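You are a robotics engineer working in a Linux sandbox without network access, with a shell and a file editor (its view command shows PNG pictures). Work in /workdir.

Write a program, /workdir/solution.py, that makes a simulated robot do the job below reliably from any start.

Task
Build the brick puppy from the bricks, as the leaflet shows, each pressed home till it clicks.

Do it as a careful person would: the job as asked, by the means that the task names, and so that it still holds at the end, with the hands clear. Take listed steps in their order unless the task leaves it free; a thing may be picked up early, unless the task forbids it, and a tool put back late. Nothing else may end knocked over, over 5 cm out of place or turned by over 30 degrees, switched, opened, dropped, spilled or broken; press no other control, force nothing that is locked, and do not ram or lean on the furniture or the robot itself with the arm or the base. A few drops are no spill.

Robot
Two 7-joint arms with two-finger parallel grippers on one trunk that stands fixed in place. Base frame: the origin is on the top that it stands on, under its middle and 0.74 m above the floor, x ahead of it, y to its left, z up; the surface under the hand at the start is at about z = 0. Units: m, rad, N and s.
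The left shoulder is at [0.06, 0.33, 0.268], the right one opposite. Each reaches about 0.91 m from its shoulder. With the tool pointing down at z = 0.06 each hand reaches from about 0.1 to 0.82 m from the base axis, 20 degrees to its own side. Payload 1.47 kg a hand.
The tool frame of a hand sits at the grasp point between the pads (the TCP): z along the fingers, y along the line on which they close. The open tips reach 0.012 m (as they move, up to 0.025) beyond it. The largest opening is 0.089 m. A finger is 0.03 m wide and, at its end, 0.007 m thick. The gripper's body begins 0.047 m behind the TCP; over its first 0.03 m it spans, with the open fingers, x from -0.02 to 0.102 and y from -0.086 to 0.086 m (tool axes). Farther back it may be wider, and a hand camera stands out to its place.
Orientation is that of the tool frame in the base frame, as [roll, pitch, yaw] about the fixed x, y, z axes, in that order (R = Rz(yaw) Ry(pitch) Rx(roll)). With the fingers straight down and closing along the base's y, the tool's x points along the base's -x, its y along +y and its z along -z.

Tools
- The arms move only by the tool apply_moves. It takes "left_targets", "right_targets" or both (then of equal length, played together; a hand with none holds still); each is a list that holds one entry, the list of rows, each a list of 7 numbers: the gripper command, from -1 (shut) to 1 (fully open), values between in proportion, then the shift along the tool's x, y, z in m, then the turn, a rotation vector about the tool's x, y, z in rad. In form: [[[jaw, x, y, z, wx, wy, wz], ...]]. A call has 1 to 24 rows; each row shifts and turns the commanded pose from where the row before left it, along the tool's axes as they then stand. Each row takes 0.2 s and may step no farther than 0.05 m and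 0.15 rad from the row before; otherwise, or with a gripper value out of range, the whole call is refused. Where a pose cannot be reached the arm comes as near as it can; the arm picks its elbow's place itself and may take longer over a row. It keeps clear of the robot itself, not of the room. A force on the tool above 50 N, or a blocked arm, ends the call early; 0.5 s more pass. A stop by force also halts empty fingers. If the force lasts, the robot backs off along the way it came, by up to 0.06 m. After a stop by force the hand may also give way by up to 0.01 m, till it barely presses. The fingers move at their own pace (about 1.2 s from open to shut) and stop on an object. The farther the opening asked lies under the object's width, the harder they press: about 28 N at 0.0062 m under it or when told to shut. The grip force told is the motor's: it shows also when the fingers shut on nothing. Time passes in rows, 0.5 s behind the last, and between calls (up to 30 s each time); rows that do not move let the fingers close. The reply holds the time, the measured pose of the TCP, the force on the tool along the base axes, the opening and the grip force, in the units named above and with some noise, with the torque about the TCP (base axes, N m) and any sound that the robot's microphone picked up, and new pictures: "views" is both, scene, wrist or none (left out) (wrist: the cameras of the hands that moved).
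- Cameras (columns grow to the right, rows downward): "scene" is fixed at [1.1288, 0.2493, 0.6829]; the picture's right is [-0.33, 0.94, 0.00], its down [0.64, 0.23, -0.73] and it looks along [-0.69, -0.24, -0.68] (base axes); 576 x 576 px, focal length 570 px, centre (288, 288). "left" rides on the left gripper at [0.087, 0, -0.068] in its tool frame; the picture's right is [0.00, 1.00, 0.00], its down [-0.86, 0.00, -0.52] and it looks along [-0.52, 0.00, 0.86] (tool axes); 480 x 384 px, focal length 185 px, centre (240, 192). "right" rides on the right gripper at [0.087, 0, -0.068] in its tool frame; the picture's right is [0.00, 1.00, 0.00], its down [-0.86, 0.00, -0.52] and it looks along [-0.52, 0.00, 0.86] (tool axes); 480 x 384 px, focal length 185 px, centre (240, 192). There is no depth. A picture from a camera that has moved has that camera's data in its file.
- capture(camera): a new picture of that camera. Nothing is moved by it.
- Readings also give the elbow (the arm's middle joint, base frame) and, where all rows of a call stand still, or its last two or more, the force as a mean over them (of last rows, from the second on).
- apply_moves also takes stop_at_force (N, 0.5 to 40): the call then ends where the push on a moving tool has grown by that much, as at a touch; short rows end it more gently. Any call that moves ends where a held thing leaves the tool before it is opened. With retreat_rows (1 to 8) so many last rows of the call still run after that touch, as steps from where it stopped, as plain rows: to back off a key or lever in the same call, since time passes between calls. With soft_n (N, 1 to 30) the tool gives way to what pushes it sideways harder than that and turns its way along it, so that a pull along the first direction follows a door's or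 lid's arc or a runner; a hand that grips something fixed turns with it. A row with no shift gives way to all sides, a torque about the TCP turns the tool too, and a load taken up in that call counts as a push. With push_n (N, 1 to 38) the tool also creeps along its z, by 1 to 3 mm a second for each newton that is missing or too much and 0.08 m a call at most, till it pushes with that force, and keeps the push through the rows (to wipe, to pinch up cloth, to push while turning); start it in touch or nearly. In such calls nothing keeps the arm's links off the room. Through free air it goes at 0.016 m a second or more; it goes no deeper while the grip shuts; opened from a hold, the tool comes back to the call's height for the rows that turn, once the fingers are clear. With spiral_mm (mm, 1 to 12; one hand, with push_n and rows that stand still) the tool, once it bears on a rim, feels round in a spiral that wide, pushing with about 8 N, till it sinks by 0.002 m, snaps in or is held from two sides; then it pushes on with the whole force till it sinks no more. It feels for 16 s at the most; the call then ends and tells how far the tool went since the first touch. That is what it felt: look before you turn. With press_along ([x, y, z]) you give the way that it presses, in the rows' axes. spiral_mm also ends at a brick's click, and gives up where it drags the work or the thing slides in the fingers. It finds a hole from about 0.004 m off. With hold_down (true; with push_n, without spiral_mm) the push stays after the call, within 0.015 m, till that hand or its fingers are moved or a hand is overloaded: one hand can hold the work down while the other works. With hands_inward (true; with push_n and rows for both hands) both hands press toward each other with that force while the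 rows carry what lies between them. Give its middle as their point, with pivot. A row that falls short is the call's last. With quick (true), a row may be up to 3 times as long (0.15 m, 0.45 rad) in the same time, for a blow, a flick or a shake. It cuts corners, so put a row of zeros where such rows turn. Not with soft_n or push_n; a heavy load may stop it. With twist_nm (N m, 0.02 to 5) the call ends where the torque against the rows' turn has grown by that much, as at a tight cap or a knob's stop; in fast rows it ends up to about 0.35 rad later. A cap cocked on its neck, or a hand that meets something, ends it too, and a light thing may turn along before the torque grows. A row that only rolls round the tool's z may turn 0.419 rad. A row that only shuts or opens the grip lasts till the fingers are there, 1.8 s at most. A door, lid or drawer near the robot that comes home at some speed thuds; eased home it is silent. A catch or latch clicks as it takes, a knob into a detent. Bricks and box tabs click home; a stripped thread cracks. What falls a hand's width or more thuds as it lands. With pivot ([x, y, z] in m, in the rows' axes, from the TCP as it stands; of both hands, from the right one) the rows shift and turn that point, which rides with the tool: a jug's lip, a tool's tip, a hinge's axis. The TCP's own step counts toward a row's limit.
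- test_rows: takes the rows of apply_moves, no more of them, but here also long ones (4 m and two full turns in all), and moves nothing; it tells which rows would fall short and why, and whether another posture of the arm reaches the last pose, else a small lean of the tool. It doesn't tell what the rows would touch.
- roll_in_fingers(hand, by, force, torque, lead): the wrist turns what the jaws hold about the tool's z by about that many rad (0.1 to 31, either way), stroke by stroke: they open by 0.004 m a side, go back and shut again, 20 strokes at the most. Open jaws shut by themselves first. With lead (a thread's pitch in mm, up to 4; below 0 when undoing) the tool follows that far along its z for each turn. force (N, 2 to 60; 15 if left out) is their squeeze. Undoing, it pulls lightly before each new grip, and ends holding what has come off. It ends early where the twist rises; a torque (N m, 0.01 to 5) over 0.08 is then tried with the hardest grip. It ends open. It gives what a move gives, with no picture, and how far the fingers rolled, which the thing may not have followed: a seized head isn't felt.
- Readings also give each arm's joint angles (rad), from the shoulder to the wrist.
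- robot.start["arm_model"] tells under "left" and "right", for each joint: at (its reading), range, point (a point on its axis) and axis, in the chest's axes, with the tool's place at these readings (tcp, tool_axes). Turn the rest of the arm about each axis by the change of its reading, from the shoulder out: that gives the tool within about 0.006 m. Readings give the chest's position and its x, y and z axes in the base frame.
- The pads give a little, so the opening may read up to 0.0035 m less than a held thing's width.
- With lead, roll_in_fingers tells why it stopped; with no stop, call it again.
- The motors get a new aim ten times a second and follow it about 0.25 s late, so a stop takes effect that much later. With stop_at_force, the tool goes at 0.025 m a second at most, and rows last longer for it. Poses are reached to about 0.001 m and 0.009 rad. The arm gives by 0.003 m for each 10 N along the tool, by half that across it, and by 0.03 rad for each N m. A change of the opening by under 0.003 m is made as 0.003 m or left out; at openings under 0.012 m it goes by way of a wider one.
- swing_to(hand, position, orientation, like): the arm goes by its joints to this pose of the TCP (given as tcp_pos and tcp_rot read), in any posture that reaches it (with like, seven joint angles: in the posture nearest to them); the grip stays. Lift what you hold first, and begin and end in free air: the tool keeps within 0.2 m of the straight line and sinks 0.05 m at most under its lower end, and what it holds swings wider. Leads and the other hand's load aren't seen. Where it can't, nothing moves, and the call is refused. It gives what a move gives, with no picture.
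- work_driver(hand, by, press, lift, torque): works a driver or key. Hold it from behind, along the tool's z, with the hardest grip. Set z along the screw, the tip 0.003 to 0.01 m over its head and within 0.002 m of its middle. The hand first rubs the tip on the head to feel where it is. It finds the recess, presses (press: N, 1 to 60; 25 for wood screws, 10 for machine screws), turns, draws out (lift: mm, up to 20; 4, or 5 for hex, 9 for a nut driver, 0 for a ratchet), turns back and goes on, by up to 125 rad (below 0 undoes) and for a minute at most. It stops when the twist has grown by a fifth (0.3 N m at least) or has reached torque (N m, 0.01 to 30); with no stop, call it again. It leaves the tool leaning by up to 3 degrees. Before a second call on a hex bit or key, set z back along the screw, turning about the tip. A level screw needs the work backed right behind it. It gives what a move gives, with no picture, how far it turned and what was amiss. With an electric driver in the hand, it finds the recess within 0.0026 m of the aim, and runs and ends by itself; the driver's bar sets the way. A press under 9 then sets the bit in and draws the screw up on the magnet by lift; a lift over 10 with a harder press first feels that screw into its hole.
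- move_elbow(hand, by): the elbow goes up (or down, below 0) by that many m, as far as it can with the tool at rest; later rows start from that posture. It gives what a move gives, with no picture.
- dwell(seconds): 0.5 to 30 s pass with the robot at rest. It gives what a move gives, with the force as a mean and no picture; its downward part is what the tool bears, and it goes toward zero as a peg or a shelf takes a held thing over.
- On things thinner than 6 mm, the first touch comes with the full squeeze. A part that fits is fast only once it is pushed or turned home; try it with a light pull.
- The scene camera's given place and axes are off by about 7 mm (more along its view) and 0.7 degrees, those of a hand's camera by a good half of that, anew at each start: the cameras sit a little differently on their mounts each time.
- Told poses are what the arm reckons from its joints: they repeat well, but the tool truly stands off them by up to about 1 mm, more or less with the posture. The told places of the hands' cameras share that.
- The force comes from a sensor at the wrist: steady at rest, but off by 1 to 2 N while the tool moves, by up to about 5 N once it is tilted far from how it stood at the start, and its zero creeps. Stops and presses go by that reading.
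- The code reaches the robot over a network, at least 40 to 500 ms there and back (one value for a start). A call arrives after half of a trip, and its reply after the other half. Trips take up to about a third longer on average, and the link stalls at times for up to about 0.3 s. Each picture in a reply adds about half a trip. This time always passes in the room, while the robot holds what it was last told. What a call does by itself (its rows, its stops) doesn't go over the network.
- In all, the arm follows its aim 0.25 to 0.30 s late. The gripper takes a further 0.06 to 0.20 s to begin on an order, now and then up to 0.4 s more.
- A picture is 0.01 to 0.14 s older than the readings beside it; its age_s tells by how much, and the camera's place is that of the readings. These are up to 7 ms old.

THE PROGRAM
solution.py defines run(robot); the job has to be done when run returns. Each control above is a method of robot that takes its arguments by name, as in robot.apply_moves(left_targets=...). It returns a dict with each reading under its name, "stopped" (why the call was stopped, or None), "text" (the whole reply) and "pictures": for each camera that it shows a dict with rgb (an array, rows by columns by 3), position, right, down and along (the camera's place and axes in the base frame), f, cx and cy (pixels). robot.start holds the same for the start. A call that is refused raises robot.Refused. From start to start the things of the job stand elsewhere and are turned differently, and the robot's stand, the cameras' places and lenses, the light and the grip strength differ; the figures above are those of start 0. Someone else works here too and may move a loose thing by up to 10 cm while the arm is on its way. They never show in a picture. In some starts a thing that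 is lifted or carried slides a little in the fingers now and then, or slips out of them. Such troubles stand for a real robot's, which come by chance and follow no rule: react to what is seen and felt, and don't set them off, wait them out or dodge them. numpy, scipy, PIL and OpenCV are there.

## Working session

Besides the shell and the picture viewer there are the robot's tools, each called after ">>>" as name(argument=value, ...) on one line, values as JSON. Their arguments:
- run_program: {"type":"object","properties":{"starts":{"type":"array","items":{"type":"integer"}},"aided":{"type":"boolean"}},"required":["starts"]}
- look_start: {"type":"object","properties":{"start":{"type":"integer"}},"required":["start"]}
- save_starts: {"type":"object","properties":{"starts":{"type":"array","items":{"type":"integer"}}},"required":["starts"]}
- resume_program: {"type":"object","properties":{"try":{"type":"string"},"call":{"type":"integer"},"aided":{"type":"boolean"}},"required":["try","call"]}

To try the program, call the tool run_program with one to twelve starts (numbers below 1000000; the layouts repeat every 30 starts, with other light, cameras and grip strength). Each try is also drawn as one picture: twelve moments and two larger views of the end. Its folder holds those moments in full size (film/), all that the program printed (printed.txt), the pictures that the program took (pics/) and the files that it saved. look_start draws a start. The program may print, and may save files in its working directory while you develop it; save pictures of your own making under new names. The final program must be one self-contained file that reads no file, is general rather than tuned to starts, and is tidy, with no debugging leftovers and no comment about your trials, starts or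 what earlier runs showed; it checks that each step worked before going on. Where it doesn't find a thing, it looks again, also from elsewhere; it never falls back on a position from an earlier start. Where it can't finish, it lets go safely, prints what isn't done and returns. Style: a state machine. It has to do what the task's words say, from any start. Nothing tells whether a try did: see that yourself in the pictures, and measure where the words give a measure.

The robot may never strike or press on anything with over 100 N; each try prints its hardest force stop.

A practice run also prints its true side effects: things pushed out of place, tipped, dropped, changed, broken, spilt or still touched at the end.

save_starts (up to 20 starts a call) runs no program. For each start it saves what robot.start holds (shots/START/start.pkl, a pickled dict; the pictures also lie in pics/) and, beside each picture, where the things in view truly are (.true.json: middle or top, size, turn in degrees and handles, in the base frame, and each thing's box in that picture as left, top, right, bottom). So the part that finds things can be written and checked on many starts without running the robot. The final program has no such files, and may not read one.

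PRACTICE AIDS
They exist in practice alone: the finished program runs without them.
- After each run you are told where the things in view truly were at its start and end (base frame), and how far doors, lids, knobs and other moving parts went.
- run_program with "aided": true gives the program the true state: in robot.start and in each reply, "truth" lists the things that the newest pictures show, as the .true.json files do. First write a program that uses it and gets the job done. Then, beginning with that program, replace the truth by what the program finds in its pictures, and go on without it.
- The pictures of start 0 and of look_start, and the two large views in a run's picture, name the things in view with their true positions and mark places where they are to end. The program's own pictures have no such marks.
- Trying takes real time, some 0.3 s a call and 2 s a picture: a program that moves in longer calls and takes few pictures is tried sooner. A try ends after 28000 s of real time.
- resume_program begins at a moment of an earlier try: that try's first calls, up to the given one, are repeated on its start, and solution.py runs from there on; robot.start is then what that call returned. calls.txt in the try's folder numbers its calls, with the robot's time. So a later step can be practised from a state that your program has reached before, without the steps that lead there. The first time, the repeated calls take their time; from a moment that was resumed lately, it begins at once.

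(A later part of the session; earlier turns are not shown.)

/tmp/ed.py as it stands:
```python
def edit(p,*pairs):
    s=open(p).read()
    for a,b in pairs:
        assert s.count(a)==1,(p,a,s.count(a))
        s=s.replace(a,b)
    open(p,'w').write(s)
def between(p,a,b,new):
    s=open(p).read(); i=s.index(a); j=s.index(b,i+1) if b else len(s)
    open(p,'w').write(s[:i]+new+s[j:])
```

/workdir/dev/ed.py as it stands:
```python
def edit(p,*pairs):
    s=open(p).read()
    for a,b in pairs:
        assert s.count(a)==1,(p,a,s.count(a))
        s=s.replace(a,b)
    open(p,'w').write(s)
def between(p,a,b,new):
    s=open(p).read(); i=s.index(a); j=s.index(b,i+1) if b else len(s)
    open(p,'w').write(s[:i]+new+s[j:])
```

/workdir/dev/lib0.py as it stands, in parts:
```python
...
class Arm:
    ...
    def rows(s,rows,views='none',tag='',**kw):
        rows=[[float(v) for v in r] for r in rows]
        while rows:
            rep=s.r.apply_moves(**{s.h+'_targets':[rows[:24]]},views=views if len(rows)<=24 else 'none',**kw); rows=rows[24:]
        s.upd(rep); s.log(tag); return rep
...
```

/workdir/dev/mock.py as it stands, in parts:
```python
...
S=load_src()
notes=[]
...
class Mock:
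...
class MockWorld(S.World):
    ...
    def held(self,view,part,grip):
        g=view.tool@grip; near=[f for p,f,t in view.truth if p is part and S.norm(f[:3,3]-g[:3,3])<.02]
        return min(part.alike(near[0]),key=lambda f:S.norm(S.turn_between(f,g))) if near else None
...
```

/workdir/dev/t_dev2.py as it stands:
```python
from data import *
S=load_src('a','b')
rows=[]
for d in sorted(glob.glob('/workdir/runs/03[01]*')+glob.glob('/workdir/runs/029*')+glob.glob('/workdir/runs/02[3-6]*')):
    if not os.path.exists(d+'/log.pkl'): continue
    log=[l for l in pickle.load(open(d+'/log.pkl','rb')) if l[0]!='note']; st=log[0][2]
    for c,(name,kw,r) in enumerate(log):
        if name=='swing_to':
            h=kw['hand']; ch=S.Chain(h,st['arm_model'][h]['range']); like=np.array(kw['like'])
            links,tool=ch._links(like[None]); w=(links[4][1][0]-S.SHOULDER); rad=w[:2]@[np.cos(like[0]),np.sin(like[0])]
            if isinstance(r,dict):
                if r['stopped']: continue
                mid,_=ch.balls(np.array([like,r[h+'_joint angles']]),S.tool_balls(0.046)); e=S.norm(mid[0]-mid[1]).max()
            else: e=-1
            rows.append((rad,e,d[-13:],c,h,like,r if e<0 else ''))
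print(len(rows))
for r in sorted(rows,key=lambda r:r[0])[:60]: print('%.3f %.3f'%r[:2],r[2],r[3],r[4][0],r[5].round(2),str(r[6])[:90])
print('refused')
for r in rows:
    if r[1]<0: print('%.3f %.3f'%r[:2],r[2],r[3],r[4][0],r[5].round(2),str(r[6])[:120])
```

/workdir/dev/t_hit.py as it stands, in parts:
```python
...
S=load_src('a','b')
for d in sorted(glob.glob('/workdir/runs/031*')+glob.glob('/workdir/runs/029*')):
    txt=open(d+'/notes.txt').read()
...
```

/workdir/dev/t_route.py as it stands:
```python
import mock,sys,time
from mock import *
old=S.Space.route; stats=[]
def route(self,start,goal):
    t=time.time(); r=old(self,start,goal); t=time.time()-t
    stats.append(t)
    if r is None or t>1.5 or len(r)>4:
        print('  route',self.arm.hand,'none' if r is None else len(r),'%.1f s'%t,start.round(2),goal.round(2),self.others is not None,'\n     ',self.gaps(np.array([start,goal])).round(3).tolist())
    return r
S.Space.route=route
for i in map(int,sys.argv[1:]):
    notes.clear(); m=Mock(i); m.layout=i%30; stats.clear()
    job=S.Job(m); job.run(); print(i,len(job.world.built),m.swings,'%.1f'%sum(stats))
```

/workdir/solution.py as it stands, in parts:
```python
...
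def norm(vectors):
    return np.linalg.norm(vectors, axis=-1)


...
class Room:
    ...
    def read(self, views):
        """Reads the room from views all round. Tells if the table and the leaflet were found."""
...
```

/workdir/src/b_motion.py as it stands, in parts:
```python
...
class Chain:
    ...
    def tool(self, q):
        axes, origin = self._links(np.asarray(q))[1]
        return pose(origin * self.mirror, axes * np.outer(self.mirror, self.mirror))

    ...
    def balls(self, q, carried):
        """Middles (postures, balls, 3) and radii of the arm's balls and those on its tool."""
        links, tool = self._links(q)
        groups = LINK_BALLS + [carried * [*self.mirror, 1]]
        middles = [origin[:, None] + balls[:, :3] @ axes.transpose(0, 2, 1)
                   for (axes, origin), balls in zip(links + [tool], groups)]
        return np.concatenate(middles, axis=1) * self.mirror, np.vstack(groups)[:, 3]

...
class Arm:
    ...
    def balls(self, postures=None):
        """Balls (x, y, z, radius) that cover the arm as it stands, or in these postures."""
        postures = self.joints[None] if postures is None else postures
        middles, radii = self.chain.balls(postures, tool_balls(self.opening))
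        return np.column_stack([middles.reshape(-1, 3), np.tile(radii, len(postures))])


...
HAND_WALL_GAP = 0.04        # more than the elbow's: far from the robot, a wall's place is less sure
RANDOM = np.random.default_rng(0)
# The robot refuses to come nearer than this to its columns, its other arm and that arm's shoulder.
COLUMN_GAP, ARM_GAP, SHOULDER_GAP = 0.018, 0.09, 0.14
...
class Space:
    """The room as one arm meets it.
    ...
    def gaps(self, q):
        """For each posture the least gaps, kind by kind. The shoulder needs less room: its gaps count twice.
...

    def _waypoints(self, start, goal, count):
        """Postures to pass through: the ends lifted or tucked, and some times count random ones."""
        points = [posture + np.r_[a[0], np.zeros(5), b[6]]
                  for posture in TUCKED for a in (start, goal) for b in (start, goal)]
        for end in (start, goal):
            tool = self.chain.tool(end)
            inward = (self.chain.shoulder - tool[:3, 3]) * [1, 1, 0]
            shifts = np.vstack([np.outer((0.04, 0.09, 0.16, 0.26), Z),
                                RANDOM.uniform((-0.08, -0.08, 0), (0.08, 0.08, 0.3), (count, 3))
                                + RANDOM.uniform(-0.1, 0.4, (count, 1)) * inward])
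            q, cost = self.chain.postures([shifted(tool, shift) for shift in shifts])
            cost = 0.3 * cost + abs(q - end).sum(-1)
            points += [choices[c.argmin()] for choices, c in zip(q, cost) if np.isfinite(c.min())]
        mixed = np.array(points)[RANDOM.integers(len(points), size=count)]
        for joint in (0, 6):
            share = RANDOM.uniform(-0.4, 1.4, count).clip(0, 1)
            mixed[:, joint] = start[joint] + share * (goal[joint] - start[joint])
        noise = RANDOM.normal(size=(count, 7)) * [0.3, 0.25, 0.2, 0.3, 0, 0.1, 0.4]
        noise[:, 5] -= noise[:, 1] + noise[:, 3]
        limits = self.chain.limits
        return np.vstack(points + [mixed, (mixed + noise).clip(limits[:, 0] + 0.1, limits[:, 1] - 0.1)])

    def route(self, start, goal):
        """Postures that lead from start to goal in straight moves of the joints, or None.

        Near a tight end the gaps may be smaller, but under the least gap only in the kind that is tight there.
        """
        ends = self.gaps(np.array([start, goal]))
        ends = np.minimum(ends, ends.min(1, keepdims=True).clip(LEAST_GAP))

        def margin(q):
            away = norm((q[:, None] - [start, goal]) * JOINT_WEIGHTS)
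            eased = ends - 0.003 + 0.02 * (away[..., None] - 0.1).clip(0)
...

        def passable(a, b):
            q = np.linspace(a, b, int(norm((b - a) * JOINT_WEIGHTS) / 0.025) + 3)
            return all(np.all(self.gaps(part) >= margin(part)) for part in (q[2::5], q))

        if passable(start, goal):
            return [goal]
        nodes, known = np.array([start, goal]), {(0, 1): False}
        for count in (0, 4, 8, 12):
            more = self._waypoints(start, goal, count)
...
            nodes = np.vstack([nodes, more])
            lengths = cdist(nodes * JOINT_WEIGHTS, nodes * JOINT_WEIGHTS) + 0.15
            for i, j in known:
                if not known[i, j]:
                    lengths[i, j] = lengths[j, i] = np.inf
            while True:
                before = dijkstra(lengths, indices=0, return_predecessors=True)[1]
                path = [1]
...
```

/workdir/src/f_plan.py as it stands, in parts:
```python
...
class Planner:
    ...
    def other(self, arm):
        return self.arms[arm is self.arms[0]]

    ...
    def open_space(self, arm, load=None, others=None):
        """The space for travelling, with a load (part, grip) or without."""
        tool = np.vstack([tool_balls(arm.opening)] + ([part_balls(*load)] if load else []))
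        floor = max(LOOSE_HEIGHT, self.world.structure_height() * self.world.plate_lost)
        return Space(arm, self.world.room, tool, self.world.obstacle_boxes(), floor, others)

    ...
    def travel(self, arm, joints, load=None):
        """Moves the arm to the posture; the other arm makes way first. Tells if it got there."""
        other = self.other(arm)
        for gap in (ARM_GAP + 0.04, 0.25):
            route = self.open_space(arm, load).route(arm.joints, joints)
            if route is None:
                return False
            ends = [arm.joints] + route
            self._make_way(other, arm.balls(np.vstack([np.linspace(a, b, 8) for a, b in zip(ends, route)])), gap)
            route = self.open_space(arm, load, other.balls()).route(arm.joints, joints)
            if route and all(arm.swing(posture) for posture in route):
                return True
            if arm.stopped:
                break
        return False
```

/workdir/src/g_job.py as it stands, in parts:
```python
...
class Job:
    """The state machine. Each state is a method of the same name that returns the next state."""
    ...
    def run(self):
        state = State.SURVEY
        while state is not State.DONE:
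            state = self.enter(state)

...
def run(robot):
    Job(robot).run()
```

```bash
cd /workdir/dev; export OMP_NUM_THREADS=1; cat > t_r19.py <<'E'
import mock,sys,time
from mock import *
old=S.Space.route
def route(self,start,goal):
    r=old(self,start,goal)
    if len(job.world.built)==7:
        g=self.gaps(np.array([start,goal]))
        print(m.count,self.arm.hand,'none' if r is None else len(r),start.round(2),goal.round(2),self.others is not None,g[:,2:4].round(3).tolist(),self.chain.tool(goal)[:3,3].round(2))
        if self.others is not None and g[:,3].min()<0:
            mid,rad=self.chain.balls(np.array([start,goal]),self.tool); k=g[:,3].argmin()
            d=S.cdist(mid[k],self.others[:,:3])-self.others[:,3]-rad[:,None]; print('     nearest',np.unravel_index(d.argmin(),d.shape),d.min(),job.planner.other(self.arm).joints.round(2))
    return r
S.Space.route=route
m=Mock(19); m.layout=19
job=S.Job(m); job.run()
E
timeout 300 python t_r19.py | cut -c1-220
```

```text
213 right 2 [ 0.8  -0.14 -0.    1.62  0.    1.67  1.57] [1.75 0.22 0.   2.16 0.   0.77 2.31] False [[0.219, 0.223], [0.009, 0.018]] [-0.02  0.15  0.1 ]
213 left 1 [ 0.28  0.    0.    2.33 -0.    0.8   2.83] [-0.   -0.4  -0.    2.09  0.    1.45  1.57] True [[0.041, 0.077], [0.251, 0.15]] [0.42 0.33 0.35]
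214 right 2 [ 0.8  -0.14 -0.    1.62  0.    1.67  1.57] [1.75 0.22 0.   2.16 0.   0.77 2.31] True [[0.219, 0.15], [0.009, -0.072]] [-0.02  0.15  0.1 ]
     nearest (np.int64(22), np.int64(4)) 0.017910272243455108 [-0.   -0.4  -0.    2.09  0.    1.45  1.57]
224 right 4 [ 1.75  0.26 -0.    2.17  0.    0.71  2.31] [1.01 0.86 0.   1.08 0.   1.2  1.6 ] False [[0.007, 0.019], [0.02, 0.166]] [0.42 0.25 0.12]
224 left 1 [-0.   -0.4  -0.    2.09  0.    1.45  1.57] [-0.2  -0.95 -0.    2.41  0.    1.68  1.57] True [[0.251, -0.134], [0.191, -0.195]] [0.26 0.37 0.35]
     nearest (np.int64(4), np.int64(22)) -0.007744461828274853 [ 1.75  0.26 -0.    2.17  0.    0.71  2.31]
225 right 2 [ 1.75  0.26 -0.    2.17  0.    0.71  2.31] [1.01 0.86 0.   1.08 0.   1.2  1.6 ] True [[0.007, -0.098], [0.02, 0.022]] [0.42 0.25 0.12]
     nearest (np.int64(22), np.int64(4)) -0.007744461828274853 [-0.2  -0.95 -0.    2.41  0.    1.68  1.57]
presses 11111111111111
The puppy is built.
```

```bash
cd /workdir; cat src/*.py dev/trace.py dev/exp_search.py dev/wrap.py > solution.py; python -c "import ast;ast.parse(open('solution.py').read())"; cat dev/build.sh; cat dev/wrap.py | head -60
```

```text
#!/bin/bash
# build.sh final | dev | truth
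cd /workdir
case $1 in
 final) cat src/*.py > solution.py;;
 dev) cat src/*.py dev/trace.py dev/wrap.py > solution.py;;
 drops) cat src/*.py dev/trace.py dev/inject.py dev/wrap.py > solution.py;;
 truth) cat src/*.py dev/truthworld.py dev/trace.py dev/wrap.py > solution.py;;
esac
python -m py_compile solution.py && wc -l solution.py


# ---- development wrapper (not part of the final program) ----
import pickle as _pickle, time as _time, traceback as _traceback
np.set_printoptions(precision=4, suppress=True, linewidth=160)
_LOG = []


def note(*a):
    text = ' '.join(map(str, a))
    _LOG.append(('note', text, None))
    with open('notes.txt', 'a') as f:
        f.write(text + '\n')


def _strip(reply):
    if not isinstance(reply, dict):
        return reply
    r = dict(reply)
    r['pictures'] = {k: {a: b for a, b in p.items() if a != 'rgb'} for k, p in (reply.get('pictures') or {}).items()}
    return r


class _Recorder:
    def __init__(self, robot):
        self._robot, self.start, self.Refused = robot, robot.start, robot.Refused
        self.last = robot.start
        self.count = 0
        _LOG.append(('start', {}, _strip(robot.start)))

    def __getattr__(self, name):
        method = getattr(self._robot, name)

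        def call(**kw):
            self.count += 1
            try:
                reply = method(**kw)
            except self.Refused as e:
                _LOG.append((name, kw, str(e)))
                note('  #%d REFUSED' % self.count, name, e)
                raise
            _LOG.append((name, kw, _strip(reply)))
            self.last = reply
            hand = kw.get('hand') or kw.get('camera') or ('left' if 'left_targets' in kw else 'right')
            extra = [l[:200] for l in reply['text'].split('\n') if not l.startswith(('time', 'left', 'right', 'chest'))]
            opts = {k: v for k, v in kw.items() if k in ('stop_at_force', 'push_n')}
            if hand + '_tcp_pos' in reply:
                note('  #%d' % self.count, name[:5], hand, reply.get('time'), opts or '', reply[hand + '_tcp_pos'], 'F', reply[hand + '_ft_force'],
                     'w', reply[hand + '_grip_width'], extra or '')
            else:
                note('  #%d' % self.count, name, hand, extra)
            return reply
        return call


_run = run


def run(robot):
    t0 = _time.time()
```

>>> run_program(starts=[4,10,28,13,29,0], aided=true)

```text
start 4: the program ran to its end; ended at 532 s after 217 calls; force stops 0; side effects: none; picture: runs/032_start4/film.png
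truly, at the start (base frame, m): green base plate middle [0.49, 0.164, 0.005], turned 113.0 degrees; white two-by-two brick middle [0.68, -0.131, 0.012], turned 64.0 degrees; white two-by-two brick middle [0.461, -0.13, 0.012], turned 23.0 degrees; orange two-by-two brick middle [0.175, 0.051, 0.012], turned -48.0 degrees; brown two-by-three brick middle [0.33, 0.113, 0.012], turned -162.0 degrees; brown two-by-three brick middle [0.314, -0.072, 0.012], turned 96.0 degrees; white two-by-two brick middle [0.831, 0.221, 0.012], turned 14.0 degrees; brown two-by-two brick middle [0.256, 0.039, 0.012], turned 1.0 degrees; brown two-by-two brick middle [0.612, -0.077, 0.012], turned 81.0 degrees; white two-by-two sloped brick middle [0.24, 0.139, 0.012], turned -37.0 degrees; red two-by-two building plate middle [0.31, 0.057, 0.005], turned 8.0 degrees; brown two-by-four brick middle [0.556, -0.184, 0.012], turned -13.0 degrees; black two-by-four brick middle [0.692, -0.023, 0.012], turned 59.0 degrees; beige two-by-two sloped brick middle [0.683, 0.233, 0.012], turned -162.0 degrees; brown two-by-two building tile middle [0.498, 0.009, 0.003], turned 72.0 degrees; leaflet middle [0.56, -0.325, 0.133], turned 178.0 degrees
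truly, at the end (base frame, m): green base plate middle [0.49, 0.164, 0.005], turned 113.0 degrees; white two-by-two brick middle [0.68, -0.131, 0.012], turned 64.0 degrees; white two-by-two brick middle [0.461, -0.13, 0.012], turned 23.0 degrees; orange two-by-two brick middle [0.175, 0.051, 0.012], turned -48.0 degrees; brown two-by-three brick middle [0.33, 0.113, 0.012], turned -162.0 degrees; brown two-by-three brick middle [0.314, -0.072, 0.012], turned 96.0 degrees; white two-by-two brick middle [0.831, 0.221, 0.012], turned 14.0 degrees; brown two-by-two brick middle [0.256, 0.039, 0.012], turned 1.0 degrees; brown two-by-two brick middle [0.612, -0.077, 0.012], turned 81.0 degrees; white two-by-two sloped brick middle [0.24, 0.139, 0.012], turned -37.0 degrees; red two-by-two building plate middle [0.31, 0.057, 0.005], turned 8.0 degrees; brown two-by-four brick middle [0.556, -0.184, 0.012], turned -13.0 degrees; black two-by-four brick middle [0.692, -0.023, 0.012], turned 59.0 degrees; beige two-by-two sloped brick middle [0.683, 0.233, 0.012], turned -162.0 degrees; brown two-by-two building tile middle [0.498, 0.009, 0.003], turned 72.0 degrees; leaflet middle [0.56, -0.325, 0.133], turned 178.0 degrees
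table [ 0.4492 -0.0431] 0.013 [0.6857 0.4307]
real 773 s, cpu 75 s

start 10: the program ran to its end; ended at 775 s after 285 calls; force stops 0; side effects: none; picture: runs/032_start10/film.png
truly, at the start (base frame, m): green base plate middle [0.294, -0.084, 0.005], turned 138.0 degrees; white two-by-two brick middle [0.027, -0.223, 0.012], turned -150.0 degrees; white two-by-two brick middle [0.338, -0.455, 0.012], turned 176.0 degrees; orange two-by-two brick middle [0.392, -0.261, 0.012], turned -129.0 degrees; brown two-by-three brick middle [0.498, -0.496, 0.012], turned -179.0 degrees; brown two-by-three brick middle [0.36, -0.342, 0.012], turned -179.0 degrees; white two-by-two brick middle [0.372, 0.001, 0.012], turned -36.0 degrees; brown two-by-two brick middle [0.447, -0.02, 0.012], turned 166.0 degrees; white two-by-two sloped brick middle [0.564, -0.13, 0.012], turned 17.0 degrees; brown two-by-four brick middle [0.09, -0.179, 0.012], turned 149.0 degrees; black two-by-four brick middle [0.181, -0.147, 0.012], turned 61.0 degrees; beige two-by-two sloped brick middle [0.127, -0.046, 0.012], turned 154.0 degrees; brown two-by-two building tile middle [0.009, 0.095, 0.003], turned -128.0 degrees; leaflet middle [0.629, 0.046, 0.133], turned -50.0 degrees
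truly, at the end (base frame, m): green base plate middle [0.294, -0.084, 0.005], turned 138.0 degrees; white two-by-two brick middle [0.027, -0.223, 0.012], turned -150.0 degrees; white two-by-two brick middle [0.338, -0.455, 0.012], turned 176.0 degrees; orange two-by-two brick middle [0.392, -0.261, 0.012], turned -129.0 degrees; brown two-by-three brick middle [0.498, -0.496, 0.012], turned -179.0 degrees; brown two-by-three brick middle [0.36, -0.342, 0.012], turned -179.0 degrees; white two-by-two brick middle [0.372, 0.001, 0.012], turned -36.0 degrees; brown two-by-two brick middle [0.447, -0.02, 0.012], turned 166.0 degrees; brown two-by-two brick middle [0.111, 0.2, 0.012], turned 18.0 degrees; white two-by-two sloped brick middle [0.564, -0.13, 0.012], turned 17.0 degrees; brown two-by-four brick middle [0.09, -0.179, 0.012], turned 149.0 degrees; black two-by-four brick middle [0.181, -0.147, 0.012], turned 61.0 degrees; beige two-by-two sloped brick middle [0.127, -0.046, 0.012], turned 154.0 degrees; brown two-by-two building tile middle [0.009, 0.095, 0.003], turned -128.0 degrees
table [ 0.3422 -0.0695] 2.361 [0.7075 0.4485]
real 1091 s, cpu 62 s

start 28: the program ran to its end; ended at 663 s after 267 calls; force stops 0; side effects: none; picture: runs/032_start28/film.png
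truly, at the start (base frame, m): green base plate middle [0.375, -0.03, 0.005], turned -180.0 degrees; white two-by-two brick middle [0.416, 0.189, 0.012], turned -170.0 degrees; white two-by-two brick middle [0.333, 0.108, 0.012], turned 127.0 degrees; orange two-by-two brick middle [0.093, -0.183, 0.012], turned 18.0 degrees; brown two-by-three brick middle [0.219, -0.06, 0.012], turned 170.0 degrees; brown two-by-three brick middle [0.094, 0.221, 0.012], turned 20.0 degrees; white two-by-two brick middle [0.637, -0.163, 0.012], turned 156.0 degrees; brown two-by-two brick middle [0.203, 0.131, 0.012], turned 156.0 degrees; brown two-by-two brick middle [0.648, -0.015, 0.012], turned 4.0 degrees; white two-by-two sloped brick middle [0.209, 0.046, 0.012], turned 84.0 degrees; red two-by-two building plate middle [0.405, 0.118, 0.005], turned -96.0 degrees; brown two-by-four brick middle [0.737, 0.163, 0.012], turned 144.0 degrees; black two-by-four brick middle [0.444, 0.273, 0.012], turned -155.0 degrees; beige two-by-two sloped brick middle [0.653, 0.19, 0.012], turned -27.0 degrees; brown two-by-two building tile middle [0.517, -0.029, 0.003], turned -14.0 degrees; leaflet middle [0.404, -0.345, 0.133], turned 174.0 degrees
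truly, at the end (base frame, m): green base plate middle [0.375, -0.03, 0.005], turned -180.0 degrees; white two-by-two brick middle [0.416, 0.189, 0.012], turned -170.0 degrees; white two-by-two brick middle [0.333, 0.108, 0.012], turned 127.0 degrees; orange two-by-two brick middle [0.093, -0.183, 0.012], turned 18.0 degrees; brown two-by-three brick middle [0.219, -0.06, 0.012], turned 170.0 degrees; brown two-by-three brick middle [0.094, 0.221, 0.012], turned 20.0 degrees; white two-by-two brick middle [0.637, -0.163, 0.012], turned 156.0 degrees; brown two-by-two brick middle [0.203, 0.131, 0.012], turned 156.0 degrees; brown two-by-two brick middle [0.648, -0.015, 0.012], turned 4.0 degrees; white two-by-two sloped brick middle [0.209, 0.046, 0.012], turned 84.0 degrees; red two-by-two building plate middle [0.405, 0.118, 0.005], turned -96.0 degrees; brown two-by-four brick middle [0.737, 0.163, 0.012], turned 144.0 degrees; black two-by-four brick middle [0.444, 0.273, 0.012], turned -155.0 degrees; beige two-by-two sloped brick middle [0.653, 0.19, 0.012], turned -27.0 degrees; brown two-by-two building tile middle [0.517, -0.029, 0.003], turned -14.0 degrees; leaflet middle [0.404, -0.345, 0.133], turned 174.0 degrees
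table [ 0.3484 -0.033 ] 3.133 [0.683 0.424]
real 890 s, cpu 77 s

start 13: the program ran to its end; ended at 526 s after 215 calls; force stops 0; side effects: none; picture: runs/032_start13/film.png
truly, at the start (base frame, m): green base plate middle [0.544, -0.13, 0.005], turned -131.0 degrees; white two-by-two brick middle [0.864, -0.005, 0.012], turned 153.0 degrees; white two-by-two brick middle [0.14, 0.128, 0.012], turned 75.0 degrees; orange two-by-two brick middle [0.452, 0.121, 0.012], turned 53.0 degrees; brown two-by-three brick middle [0.401, 0.043, 0.012], turned 169.0 degrees; brown two-by-three brick middle [0.282, -0.142, 0.012], turned 88.0 degrees; white two-by-two brick middle [0.746, 0.175, 0.012], turned -111.0 degrees; brown two-by-two brick middle [0.375, -0.056, 0.012], turned 141.0 degrees; brown two-by-two brick middle [0.582, 0.093, 0.012], turned -1.0 degrees; white two-by-two sloped brick middle [0.216, -0.046, 0.012], turned 93.0 degrees; red two-by-two building plate middle [0.758, -0.153, 0.005], turned 151.0 degrees; brown two-by-four brick middle [0.708, -0.041, 0.012], turned 5.0 degrees; black two-by-four brick middle [0.835, 0.119, 0.012], turned 73.0 degrees; beige two-by-two sloped brick middle [0.703, 0.068, 0.012], turned -67.0 degrees; brown two-by-two building tile middle [0.795, -0.077, 0.003], turned 54.0 degrees; leaflet middle [0.456, -0.349, 0.133], turned 179.0 degrees
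truly, at the end (base frame, m): green base plate middle [0.544, -0.13, 0.005], turned -131.0 degrees; white two-by-two brick middle [0.864, -0.005, 0.012], turned 153.0 degrees; white two-by-two brick middle [0.14, 0.128, 0.012], turned 75.0 degrees; orange two-by-two brick middle [0.452, 0.121, 0.012], turned 53.0 degrees; brown two-by-three brick middle [0.401, 0.043, 0.012], turned 169.0 degrees; brown two-by-three brick middle [0.282, -0.142, 0.012], turned 88.0 degrees; white two-by-two brick middle [0.746, 0.175, 0.012], turned -111.0 degrees; brown two-by-two brick middle [0.375, -0.056, 0.012], turned 141.0 degrees; brown two-by-two brick middle [0.582, 0.093, 0.012], turned -1.0 degrees; white two-by-two sloped brick middle [0.216, -0.046, 0.012], turned 93.0 degrees; red two-by-two building plate middle [0.758, -0.153, 0.005], turned 151.0 degrees; brown two-by-four brick middle [0.708, -0.041, 0.012], turned 5.0 degrees; black two-by-four brick middle [0.835, 0.119, 0.012], turned 73.0 degrees; beige two-by-two sloped brick middle [0.703, 0.068, 0.012], turned -67.0 degrees; brown two-by-two building tile middle [0.795, -0.077, 0.003], turned 54.0 degrees
table [ 0.4508 -0.0418] 0.004 [0.6953 0.4312]
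real 735 s, cpu 61 s

start 29: the program ran to its end; ended at 567 s after 227 calls; force stops 0; side effects: none; picture: runs/032_start29/film.png
truly, at the start (base frame, m): green base plate middle [0.36, 0.256, 0.005], turned 39.0 degrees; white two-by-two brick middle [0.52, 0.426, 0.012], turned 125.0 degrees; white two-by-two brick middle [0.176, 0.08, 0.012], turned -126.0 degrees; orange two-by-two brick middle [0.305, 0.098, 0.012], turned -146.0 degrees; brown two-by-three brick middle [0.388, 0.127, 0.012], turned 130.0 degrees; brown two-by-three brick middle [0.168, -0.104, 0.012], turned -152.0 degrees; white two-by-two brick middle [0.591, 0.591, 0.012], turned -141.0 degrees; brown two-by-two brick middle [0.183, 0.404, 0.012], turned 112.0 degrees; brown two-by-two brick middle [0.473, 0.234, 0.012], turned 144.0 degrees; white two-by-two sloped brick middle [0.18, 0.177, 0.012], turned 136.0 degrees; red two-by-two building plate middle [0.732, 0.29, 0.005], turned 166.0 degrees; brown two-by-four brick middle [0.783, 0.484, 0.012], turned -172.0 degrees; black two-by-four brick middle [0.479, 0.546, 0.012], turned -17.0 degrees; beige two-by-two sloped brick middle [0.223, 0.31, 0.012], turned 176.0 degrees; brown two-by-two building tile middle [0.375, 0.442, 0.003], turned 82.0 degrees; leaflet middle [0.549, 0.036, 0.133], turned -133.0 degrees
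truly, at the end (base frame, m): green base plate middle [0.36, 0.256, 0.005], turned 39.0 degrees; white two-by-two brick middle [0.52, 0.426, 0.012], turned 125.0 degrees; white two-by-two brick middle [0.176, 0.08, 0.012], turned -126.0 degrees; orange two-by-two brick middle [0.305, 0.098, 0.012], turned -146.0 degrees; brown two-by-three brick middle [0.388, 0.127, 0.012], turned 130.0 degrees; brown two-by-three brick middle [0.168, -0.104, 0.012], turned -152.0 degrees; white two-by-two brick middle [0.591, 0.591, 0.012], turned -141.0 degrees; brown two-by-two brick middle [0.183, 0.404, 0.012], turned 112.0 degrees; brown two-by-two brick middle [0.473, 0.234, 0.012], turned 144.0 degrees; white two-by-two sloped brick middle [0.18, 0.177, 0.012], turned 136.0 degrees; red two-by-two building plate middle [0.732, 0.29, 0.005], turned 166.0 degrees; brown two-by-four brick middle [0.783, 0.484, 0.012], turned -172.0 degrees; black two-by-four brick middle [0.479, 0.546, 0.012], turned -17.0 degrees; beige two-by-two sloped brick middle [0.223, 0.31, 0.012], turned 176.0 degrees; brown two-by-two building tile middle [0.375, 0.442, 0.003], turned 82.0 degrees
table [0.4211 0.2197] 0.781 [0.697  0.4397]
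real 812 s, cpu 66 s

start 0: the program ran to its end; ended at 598 s after 237 calls; force stops 0; side effects: none; picture: runs/032_start0/film.png
truly, at the start (base frame, m): green base plate middle [0.547, -0.142, 0.005], turned 12.0 degrees; white two-by-two brick middle [0.624, 0.1, 0.012], turned -107.0 degrees; white two-by-two brick middle [0.384, 0.133, 0.012], turned -90.0 degrees; orange two-by-two brick middle [0.276, 0.035, 0.012], turned -96.0 degrees; brown two-by-three brick middle [0.531, 0.2, 0.012], turned 24.0 degrees; brown two-by-three brick middle [0.137, 0.077, 0.012], turned 50.0 degrees; white two-by-two brick middle [0.547, 0.088, 0.012], turned 40.0 degrees; brown two-by-two brick middle [0.312, 0.247, 0.012], turned 95.0 degrees; brown two-by-two brick middle [0.698, 0.022, 0.012], turned 3.0 degrees; white two-by-two sloped brick middle [0.398, -0.136, 0.012], turned -59.0 degrees; red two-by-two building plate middle [0.511, -0.037, 0.005], turned 170.0 degrees; brown two-by-four brick middle [0.755, -0.155, 0.012], turned 75.0 degrees; black two-by-four brick middle [0.82, 0.02, 0.012], turned 83.0 degrees; beige two-by-two sloped brick middle [0.406, -0.028, 0.012], turned 93.0 degrees; brown two-by-two building tile middle [0.598, 0.217, 0.003], turned 151.0 degrees; leaflet middle [0.481, -0.36, 0.133], turned 179.0 degrees
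truly, at the end (base frame, m): green base plate middle [0.547, -0.142, 0.005], turned 12.0 degrees; white two-by-two brick middle [0.624, 0.1, 0.012], turned -107.0 degrees; white two-by-two brick middle [0.384, 0.133, 0.012], turned -90.0 degrees; orange two-by-two brick middle [0.276, 0.035, 0.012], turned -96.0 degrees; brown two-by-three brick middle [0.531, 0.2, 0.012], turned 24.0 degrees; brown two-by-three brick middle [0.137, 0.077, 0.012], turned 50.0 degrees; white two-by-two brick middle [0.547, 0.088, 0.012], turned 40.0 degrees; brown two-by-two brick middle [0.312, 0.247, 0.012], turned 95.0 degrees; brown two-by-two brick middle [0.698, 0.022, 0.012], turned 3.0 degrees; white two-by-two sloped brick middle [0.398, -0.136, 0.012], turned -59.0 degrees; red two-by-two building plate middle [0.511, -0.037, 0.005], turned 170.0 degrees; brown two-by-four brick middle [0.755, -0.155, 0.012], turned 75.0 degrees; black two-by-four brick middle [0.82, 0.02, 0.012], turned 83.0 degrees; beige two-by-two sloped brick middle [0.406, -0.028, 0.012], turned 93.0 degrees; brown two-by-two building tile middle [0.598, 0.217, 0.003], turned 151.0 degrees; sidewalk chalk box middle [1.0, -0.365, 0.023], turned -168.0 degrees
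table [ 0.4505 -0.0421] 0.004 [0.6996 0.4364]
real 793 s, cpu 73 s
```

```bash
cd /workdir; grep -c "leant\|blocked\|thud" runs/032*/notes.txt; grep -c REFUSED runs/032*/notes.txt; cd dev; sed -i "s#glob.glob('/workdir/runs/031\*')+glob.glob('/workdir/runs/029\*')#glob.glob('/workdir/runs/032*')#" t_hit.py; OMP_NUM_THREADS=1 timeout 300 python t_hit.py | cut -c1-130 | head -60; sed -i "s#glob.glob('/workdir/runs/03\[01\]\*')+glob.glob('/workdir/runs/029\*')+glob.glob('/workdir/runs/02\[3-6\]\*')#glob.glob('/workdir/runs/032*')#; s#key=lambda r:r\[0\])\[:60\]#key=lambda r:-r[1])[:8]#" t_dev2.py; OMP_NUM_THREADS=1 timeout 300 python t_dev2.py | cut -c1-130 | head -30
```

```text
runs/032_start0/notes.txt:0
runs/032_start10/notes.txt:0
runs/032_start13/notes.txt:0
runs/032_start28/notes.txt:0
runs/032_start29/notes.txt:0
runs/032_start4/notes.txt:0
runs/032_start0/notes.txt:0
runs/032_start10/notes.txt:0
runs/032_start13/notes.txt:0
runs/032_start28/notes.txt:0
runs/032_start29/notes.txt:0
runs/032_start4/notes.txt:2
uns/032_start0 [ 0.0044 -1.    ] 0.4805
       68 r [(10, -0.017, 'z0.55')] 
       69 r [(8, -0.017, 'z0.54'), (10, -0.016, 'z0.55'), (7, -0.014, 'z0.48'), (9, -0.007, 'z0.55')] 
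       70 r [(8, -0.018, 'z0.54'), (7, -0.013, 'z0.48'), (9, -0.003, 'z0.54'), (4, -0.001, 'z0.36')] 
ns/032_start10 [0.704  0.7102] 0.64
ns/032_start13 [ 0.0044 -1.    ] 0.475
       35 r [(10, -0.017, 'z0.55'), (11, 0.005, 'z0.60')] 
       37 r [(10, -0.015, 'z0.51')] 
       41 r [(10, -0.015, 'z0.51')] 
ns/032_start28 [-0.0087 -1.    ] 0.4539
       43 r [(10, -0.021, 'z0.56'), (11, 0.0, 'z0.57')] 
       44 r [(10, -0.021, 'z0.56'), (11, 0.0, 'z0.56')] 
       68 r [(10, -0.017, 'z0.54'), (11, -0.011, 'z0.58'), (12, -0.001, 'z0.62')] 
       69 r [(10, -0.021, 'z0.50'), (11, -0.014, 'z0.53'), (12, -0.003, 'z0.56')] 
       71 r [(10, -0.021, 'z0.50'), (11, -0.014, 'z0.53'), (12, -0.003, 'z0.56')] 
       96 r [(10, -0.017, 'z0.56'), (11, -0.004, 'z0.60')] 
       97 r [(10, -0.019, 'z0.56'), (11, -0.005, 'z0.59')] 
       106 r [(10, -0.019, 'z0.56'), (11, -0.005, 'z0.59')] 
       183 r [(10, -0.023, 'z0.56'), (7, -0.003, 'z0.49'), (9, -0.002, 'z0.56'), (6, 0.009, 'z0.43')] 
       184 r [(10, -0.023, 'z0.56'), (7, -0.003, 'z0.49'), (9, -0.002, 'z0.56'), (6, 0.009, 'z0.43')] 
ns/032_start29 [ 0.704  -0.7102] 0.5801
uns/032_start4 [ 0.0131 -0.9999] 0.4796
       37 r [(10, -0.017, 'z0.51')] 
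       41 r [(10, -0.017, 'z0.51')] 
       175 r [(10, -0.021, 'z0.50'), (11, 0.01, 'z0.53')] 
       176 r [(10, -0.021, 'z0.50'), (11, 0.01, 'z0.53')] 
1364
0.038 0.043 s/032_start10 169 r [ 2.9  -1.67 -1.03  3.1  -1.03  1.7   1.29] 
0.073 0.038 s/032_start29 119 l [ 2.67 -1.    0.    2.2   0.    1.94  2.34] 
0.073 0.037 s/032_start29 115 l [ 2.77 -1.    0.    2.2   0.    1.94  2.35] 
0.073 0.037 s/032_start10 125 l [ 2.45 -1.    0.    2.2   0.    1.94  2.76] 
0.073 0.036 s/032_start10 237 l [-2.45 -1.    0.    2.2   0.    1.94 -2.75] 
0.073 0.032 s/032_start28 218 l [ 2.82 -1.    0.    2.2   0.    1.94  1.58] 
0.041 0.031 ns/032_start0 96 l [ 1.52 -1.61 -1.03  3.08 -1.04  1.64 -0.1 ] 
0.041 0.031 s/032_start10 85 l [ 1.52 -1.61 -1.03  3.08 -1.04  1.64 -0.11] 
refused
0.196 -1.000 ns/032_start4 104 r [ 1.93 -0.36  0.1   1.38  0.    2.24 -1.51] it found no way there; nothing moved
0.196 -1.000 ns/032_start4 110 r [ 1.93 -0.36  0.1   1.38  0.    2.24 -1.51] it found no way there; nothing moved
```

```bash
cd /workdir; bash dev/build.sh final; python -m pyflakes solution.py 2>&1 | head; awk 'length>120' solution.py | wc -l; python - <<'E'
import re,ast
s=open('/workdir/solution.py').read(); t=ast.parse(s)
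names=set()
for n in ast.walk(t):
    if isinstance(n,(ast.FunctionDef,ast.ClassDef)): names.add(n.name)
for n in t.body:
    if isinstance(n,ast.Assign):
        for x in ast.walk(n):
            if isinstance(x,ast.Name) and isinstance(x.ctx,ast.Store): names.add(x.id)
    if isinstance(n,(ast.Import,ast.ImportFrom)):
        for a in n.names: names.add(a.asname or a.name)
print([n for n in sorted(names) if len(re.findall(r'\b'+n+r'\b',s))<2])
print(re.findall(r'open\(|truth|pickle|print\(.{0,30}',s))
E
sed -n 1,40p solution.py
```

```text
2438 solution.py
python3.13: No module named pyflakes
0
['align', 'approach', 'carry', 'check', 'drag_plate', 'finish', 'firm', 'press_top', 'recover', 'retake', 'set_down']
["print(f'Not done, as {self.trouble}.", "print(f'The puppy is built, but {sel", "print('The puppy is built.')"]
"""Builds the brick puppy of the leaflet on its base plate.

The job is a state machine (class Job, at the end). It rests on a model of the parts, a motion
planner for the two arms, and camera code that fits the part models to the pictures.
Poses are 4 x 4 matrices in the base frame; units are m, rad and N.
"""
from copy import copy
from dataclasses import dataclass, field, replace
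from enum import Enum, auto
from functools import cache
from itertools import combinations, product

import cv2
import numpy as np
from scipy.ndimage import gaussian_filter, maximum_filter1d
from scipy.sparse.csgraph import dijkstra
from scipy.spatial import ConvexHull
from scipy.spatial.distance import cdist
from scipy.spatial.transform import Rotation

# ----------------------------------------------------------------------------------------------
# Geometry
# ----------------------------------------------------------------------------------------------

X, Y, Z = np.eye(3)
QUARTER = np.pi / 2


def rot(axis, angle):
    """Rotation matrices about the x (0), y (1) or z (2) axis, for one angle or an array."""
    angle = np.asarray(angle, float)
    i, j = (axis + 1) % 3, (axis + 2) % 3
    m = np.zeros(angle.shape + (3, 3))
    m[..., axis, axis] = 1
    m[..., i, i] = m[..., j, j] = np.cos(angle)
    m[..., j, i] = np.sin(angle)
    m[..., i, j] = -np.sin(angle)
    return m
```

```bash
cd /workdir/dev; cp ../solution.py /tmp/final_v2.py; export OMP_NUM_THREADS=1; cat > t_high.py <<'E'
import mock,sys,time
from mock import *
old=Mock.swing_to; rows=[]
def swing(s,hand,position,orientation,like):
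    if s.held[hand]:
        Q=np.linspace(s.q[hand],like,9); z=np.array([s.ch[hand].tool(q)[2,3] for q in Q]); L=S.norm((Q[-1]-Q[0])*S.JOINT_WEIGHTS)
        rows.append((s.layout,len(job.world.built),L,z.mean(),z.max()))
    return old(s,hand,position,orientation,like)
Mock.swing_to=swing
for i in map(int,sys.argv[1:]):
    notes.clear(); m=Mock(i); m.layout=i%30
    job=S.Job(m); job.run()
r=np.array(rows); w=r[:,2]+0.5
print('RES n',len(r),'total',w.sum().round(1),[(h,round(float(w[r[:,3]>h].sum()/w.sum()),3)) for h in (.1,.13,.16,.2,.25,.3)])
for x in r[r[:,3]>0.22]: print('RES',x.round(2))
E
(timeout 560 python t_high.py $(seq 0 14) > /tmp/m1.txt 2>&1 & timeout 560 python t_high.py $(seq 15 29) > /tmp/m2.txt 2>&1; wait); grep -h RES /tmp/m1.txt /tmp/m2.txt
```

```text
RES n 447 total 506.6 [(0.1, 0.713), (0.13, 0.3), (0.16, 0.15), (0.2, 0.072), (0.25, 0.035), (0.3, 0.022)]
RES [ 6.   10.    0.85  0.29  0.34]
RES [ 6.   10.    0.85  0.38  0.42]
RES [ 6.   10.    0.91  0.39  0.42]
RES [ 6.   10.    0.91  0.25  0.34]
RES [ 6.   12.    0.56  0.22  0.26]
RES [ 6.   12.    1.03  0.26  0.26]
RES [ 6.   12.    0.77  0.24  0.25]
RES [ 6.   13.    0.65  0.22  0.27]
RES [ 6.   13.    0.26  0.23  0.27]
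RES [10.    5.    0.68  0.35  0.42]
RES [10.    5.    1.06  0.38  0.42]
RES [10.   13.    0.71  0.25  0.25]
RES [10.   13.    0.71  0.24  0.25]
RES [11.    8.    0.71  0.34  0.42]
RES [11.    8.    0.88  0.38  0.42]
RES [11.    8.    0.88  0.24  0.33]
RES [14.    7.    1.01  0.24  0.41]
RES [14.    7.    1.02  0.27  0.41]
RES [14.   10.    0.36  0.29  0.34]
RES [14.   10.    1.06  0.38  0.41]
RES [14.   10.    1.06  0.41  0.42]
RES [14.   10.    0.98  0.28  0.41]
RES n 500 total 600.0 [(0.1, 0.728), (0.13, 0.345), (0.16, 0.21), (0.2, 0.109), (0.25, 0.068), (0.3, 0.054)]
RES [19.    7.    0.56  0.28  0.29]
RES [19.    7.    0.28  0.27  0.29]
RES [19.    7.    0.45  0.3   0.35]
RES [19.    7.    0.6   0.29  0.35]
RES [23.   11.    0.77  0.35  0.35]
RES [23.   11.    0.77  0.31  0.34]
RES [23.   11.    0.77  0.23  0.28]
RES [24.    5.    0.79  0.34  0.42]
RES [24.    5.    0.93  0.38  0.42]
RES [24.    5.    0.93  0.23  0.32]
RES [25.    9.    0.58  0.35  0.35]
RES [25.    9.    0.58  0.31  0.33]
RES [27.    4.    0.79  0.26  0.37]
RES [27.    4.    0.79  0.45  0.51]
RES [27.    4.    0.84  0.52  0.52]
RES [27.    4.    0.84  0.48  0.51]
RES [27.    4.    0.84  0.36  0.43]
RES [27.    7.    0.79  0.43  0.51]
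RES [27.    7.    0.74  0.49  0.51]
RES [27.    7.    0.74  0.4   0.46]
RES [27.    7.    0.74  0.23  0.32]
RES [27.    8.    0.68  0.32  0.38]
RES [27.    8.    0.68  0.45  0.51]
RES [27.    8.    1.02  0.45  0.51]
RES [27.    8.    1.02  0.23  0.37]
RES [27.    8.    0.86  0.44  0.51]
RES [27.    8.    0.6   0.51  0.51]
RES [27.    8.    0.78  0.5   0.51]
RES [27.    8.    0.78  0.43  0.48]
RES [27.    8.    0.78  0.28  0.37]
RES [29.    4.    0.66  0.24  0.31]
RES [29.    4.    0.66  0.37  0.42]
RES [29.    4.    0.6   0.4   0.42]
RES [29.    4.    0.6   0.36  0.38]
RES [29.    4.    0.57  0.29  0.34]
RES [29.    5.    1.07  0.24  0.38]
RES [29.    5.    1.07  0.46  0.51]
RES [29.    5.    0.8   0.43  0.51]
RES [29.    5.    0.8   0.23  0.33]
RES [29.    6.    0.93  0.25  0.28]
RES [29.    6.    0.64  0.24  0.28]
```

```bash
cd /workdir; export OMP_NUM_THREADS=1; rm -rf /tmp/src_bak8; cp -r src /tmp/src_bak8; cat > /tmp/e3.py <<'E'
import sys; sys.path.insert(0,'/workdir/dev')
from ed import *
p='/workdir/src/b_motion.py'
edit(p,
('''    def _waypoints(self, start, goal, count):
        """Postures to pass through: the ends lifted or tucked, and some times count random ones."""
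        points = [posture + np.r_[a[0], np.zeros(5), b[6]]
                  for posture in TUCKED for a in (start, goal) for b in (start, goal)]
        for end in (start, goal):
''','''    def _waypoints(self, start, goal, count, rise):
        """Postures to pass through: the ends lifted by up to rise or tucked, and some times count random ones."""
        points = [posture + np.r_[a[0], np.zeros(5), b[6]]
                  for posture in TUCKED for a in (start, goal) for b in (start, goal) if rise > LOW_RISE]
        points += [start, goal]
        for end in (start, goal):
'''),
('''            shifts = np.vstack([np.outer((0.04, 0.09, 0.16, 0.26), Z),
                                RANDOM.uniform((-0.08, -0.08, 0), (0.08, 0.08, 0.3), (count, 3))
''','''            shifts = np.vstack([np.outer((0.13, 0.3, 0.55, 0.9), rise * Z),
                                RANDOM.uniform((-0.08, -0.08, 0), (0.08, 0.08, rise), (count, 3))
'''),
('''        noise[:, 5] -= noise[:, 1] + noise[:, 3]
''','''        noise[:, 1:4] *= rise / HIGH_RISE
        noise[:, 5] -= noise[:, 1] + noise[:, 3]
'''),
('''    def route(self, start, goal):
        """Postures that lead from start to goal in straight moves of the joints, or None.

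        Near a tight end the gaps may be smaller, but under the least gap only in the kind that is tight there.
''','''    def route(self, start, goal, low=False):
        """Postures that lead from start to goal in straight moves of the joints, or None.

        With low, ways that lift the tool little are tried first. Near a tight end the gaps may be
        smaller, but under the least gap only in the kind that is tight there.
'''),
('''        for count in (0, 4, 8, 12):
            more = self._waypoints(start, goal, count)
''','''        for count, rise in [*product((0, 6, 12, 18) * low, [LOW_RISE]), *product((0, 4, 8, 12), [HIGH_RISE])]:
            more = self._waypoints(start, goal, count, rise)
'''),
("RANDOM = np.random.default_rng(0)\n","LOW_RISE, HIGH_RISE = 0.09, 0.3     # of the tool over the ends of a way\nRANDOM = np.random.default_rng(0)\n"),
)
p='/workdir/src/f_plan.py'
edit(p,
('''self.open_space(arm, load).route(arm.joints, joints)''','''self.open_space(arm, load).route(arm.joints, joints, bool(load))'''),
('''self.open_space(arm, load, other.balls()).route(arm.joints, joints)''','''self.open_space(arm, load, other.balls()).route(arm.joints, joints, bool(load))'''),
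('''        """Moves the arm to the posture; the other arm makes way first. Tells if it got there."""''','''        """Moves the arm to the posture, keeping a load low; the other arm makes way first. Tells if it got there."""'''),
)
E
python /tmp/e3.py; cd dev; sed -i 's/def route(self,start,goal):/def route(self,start,goal,low=False):/; s/r=old(self,start,goal)/r=old(self,start,goal,low)/' t_route.py t_r19.py; time (timeout 560 python t_high.py $(seq 0 14) > /tmp/m1.txt 2>&1 & timeout 560 python t_high.py $(seq 15 29) > /tmp/m2.txt 2>&1; wait); grep -hv "^The puppy is built\|^presses" /tmp/m1.txt /tmp/m2.txt; grep -c "The puppy is built" /tmp/m1.txt /tmp/m2.txt
```

```text
RES n 446 total 494.7 [(0.1, 0.64), (0.13, 0.21), (0.16, 0.074), (0.2, 0.007), (0.25, 0.0), (0.3, 0.0)]
RES [ 3.   13.    0.24  0.22  0.26]
#213 [7] there was no way to the brown 2x2 brick
#223 [7] there was no way to the brown 2x2 brick
drag [ 0.0318  0.0318 -0.    ]
drag [ 0.045 -0.    -0.   ]
RES n 473 total 560.8 [(0.1, 0.68), (0.13, 0.261), (0.16, 0.116), (0.2, 0.01), (0.25, 0.0), (0.3, 0.0)]
/tmp/m1.txt:15
/tmp/m2.txt:15
real	4m26.042s
user	7m13.086s
sys	0m7.434s
```

```bash
cd /workdir; export OMP_NUM_THREADS=1; cat > /tmp/e4.py <<'E'
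import sys; sys.path.insert(0,'/workdir/dev')
from ed import *
p='/workdir/src/b_motion.py'
edit(p,
('''        for count, rise in [*product((0, 6, 12, 18) * low, [LOW_RISE]), *product((0, 4, 8, 12), [HIGH_RISE])]:
''','''        for rise, count in product(sorted((LOW_RISE, HIGH_RISE), reverse=not low), (0, 5, 10, 18)):
'''))
E
python /tmp/e4.py; cd dev; time (timeout 570 python t_high.py $(seq 0 14) > /tmp/m1.txt 2>&1 & timeout 570 python t_high.py $(seq 15 29) > /tmp/m2.txt 2>&1; wait); grep -hv "^The puppy is built\|^presses" /tmp/m1.txt /tmp/m2.txt; grep -c "The puppy is built" /tmp/m1.txt /tmp/m2.txt
```

```text
RES n 441 total 491.2 [(0.1, 0.639), (0.13, 0.224), (0.16, 0.095), (0.2, 0.016), (0.25, 0.0), (0.3, 0.0)]
RES [ 3.   13.    0.24  0.22  0.26]
RES [ 6.   10.    0.98  0.22  0.23]
RES [13.    5.    0.83  0.22  0.36]
#225 [7] the brown 2x2 brick did not get to its place
drag [ 0.0318  0.0318 -0.    ]
drag [ 0.045 -0.    -0.   ]
RES n 474 total 563.8 [(0.1, 0.673), (0.13, 0.258), (0.16, 0.119), (0.2, 0.006), (0.25, 0.0), (0.3, 0.0)]
/tmp/m1.txt:15
/tmp/m2.txt:15
real	4m42.109s
user	7m33.975s
sys	0m7.719s
```

```bash
cd /workdir; bash dev/build.sh final; awk 'length>120' solution.py | wc -l; cp solution.py /tmp/final_v2.py; sed -n '/def _waypoints/,/^# ---/p' solution.py | head -90
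```

```text
2442 solution.py
0
    def _waypoints(self, start, goal, count, rise):
        """Postures to pass through: the ends lifted by up to rise or tucked, and some times count random ones."""
        points = [posture + np.r_[a[0], np.zeros(5), b[6]]
                  for posture in TUCKED for a in (start, goal) for b in (start, goal) if rise > LOW_RISE]
        points += [start, goal]
        for end in (start, goal):
            tool = self.chain.tool(end)
            inward = (self.chain.shoulder - tool[:3, 3]) * [1, 1, 0]
            shifts = np.vstack([np.outer((0.13, 0.3, 0.55, 0.9), rise * Z),
                                RANDOM.uniform((-0.08, -0.08, 0), (0.08, 0.08, rise), (count, 3))
                                + RANDOM.uniform(-0.1, 0.4, (count, 1)) * inward])
            q, cost = self.chain.postures([shifted(tool, shift) for shift in shifts])
            cost = 0.3 * cost + abs(q - end).sum(-1)
            points += [choices[c.argmin()] for choices, c in zip(q, cost) if np.isfinite(c.min())]
        mixed = np.array(points)[RANDOM.integers(len(points), size=count)]
        for joint in (0, 6):
            share = RANDOM.uniform(-0.4, 1.4, count).clip(0, 1)
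            mixed[:, joint] = start[joint] + share * (goal[joint] - start[joint])
        noise = RANDOM.normal(size=(count, 7)) * [0.3, 0.25, 0.2, 0.3, 0, 0.1, 0.4]
        noise[:, 1:4] *= rise / HIGH_RISE
        noise[:, 5] -= noise[:, 1] + noise[:, 3]
        limits = self.chain.limits
        return np.vstack(points + [mixed, (mixed + noise).clip(limits[:, 0] + 0.1, limits[:, 1] - 0.1)])

    def route(self, start, goal, low=False):
        """Postures that lead from start to goal in straight moves of the joints, or None.

        With low, ways that lift the tool little are tried first. Near a tight end the gaps may be
        smaller, but under the least gap only in the kind that is tight there.
        """
        ends = self.gaps(np.array([start, goal]))
        ends = np.minimum(ends, ends.min(1, keepdims=True).clip(LEAST_GAP))

        def margin(q):
            away = norm((q[:, None] - [start, goal]) * JOINT_WEIGHTS)
            eased = ends - 0.003 + 0.02 * (away[..., None] - 0.1).clip(0)
            return np.minimum(eased.min(1), ends.max(0).clip(LEAST_GAP, TRAVEL_GAP))

        def passable(a, b):
            q = np.linspace(a, b, int(norm((b - a) * JOINT_WEIGHTS) / 0.025) + 3)
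            return all(np.all(self.gaps(part) >= margin(part)) for part in (q[2::5], q))

        if passable(start, goal):
            return [goal]
        nodes, known = np.array([start, goal]), {(0, 1): False}
        for rise, count in product(sorted((LOW_RISE, HIGH_RISE), reverse=not low), (0, 5, 10, 18)):
            more = self._waypoints(start, goal, count, rise)
            more = more[np.all(self.gaps(more) > margin(more), axis=1) & (cdist(more, nodes).min(1) > 0.01)]
            nodes = np.vstack([nodes, more])
            lengths = cdist(nodes * JOINT_WEIGHTS, nodes * JOINT_WEIGHTS) + 0.15
            for i, j in known:
                if not known[i, j]:
                    lengths[i, j] = lengths[j, i] = np.inf
            while True:
                before = dijkstra(lengths, indices=0, return_predecessors=True)[1]
                path = [1]
                while path[0] > 0:
                    path.insert(0, before[path[0]])
                if path[0] < 0:
                    break
                legs = list(zip(path, path[1:]))
                for i, j in [legs[0], legs[-1]] + legs[1:-1]:
                    if (i, j) not in known:
                        known[i, j] = passable(nodes[i], nodes[j])
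                    if not known[i, j]:
                        lengths[i, j] = lengths[j, i] = np.inf
                        break
                else:
                    return list(nodes[path[1:]])
        return None


# ----------------------------------------------------------------------------------------------
```

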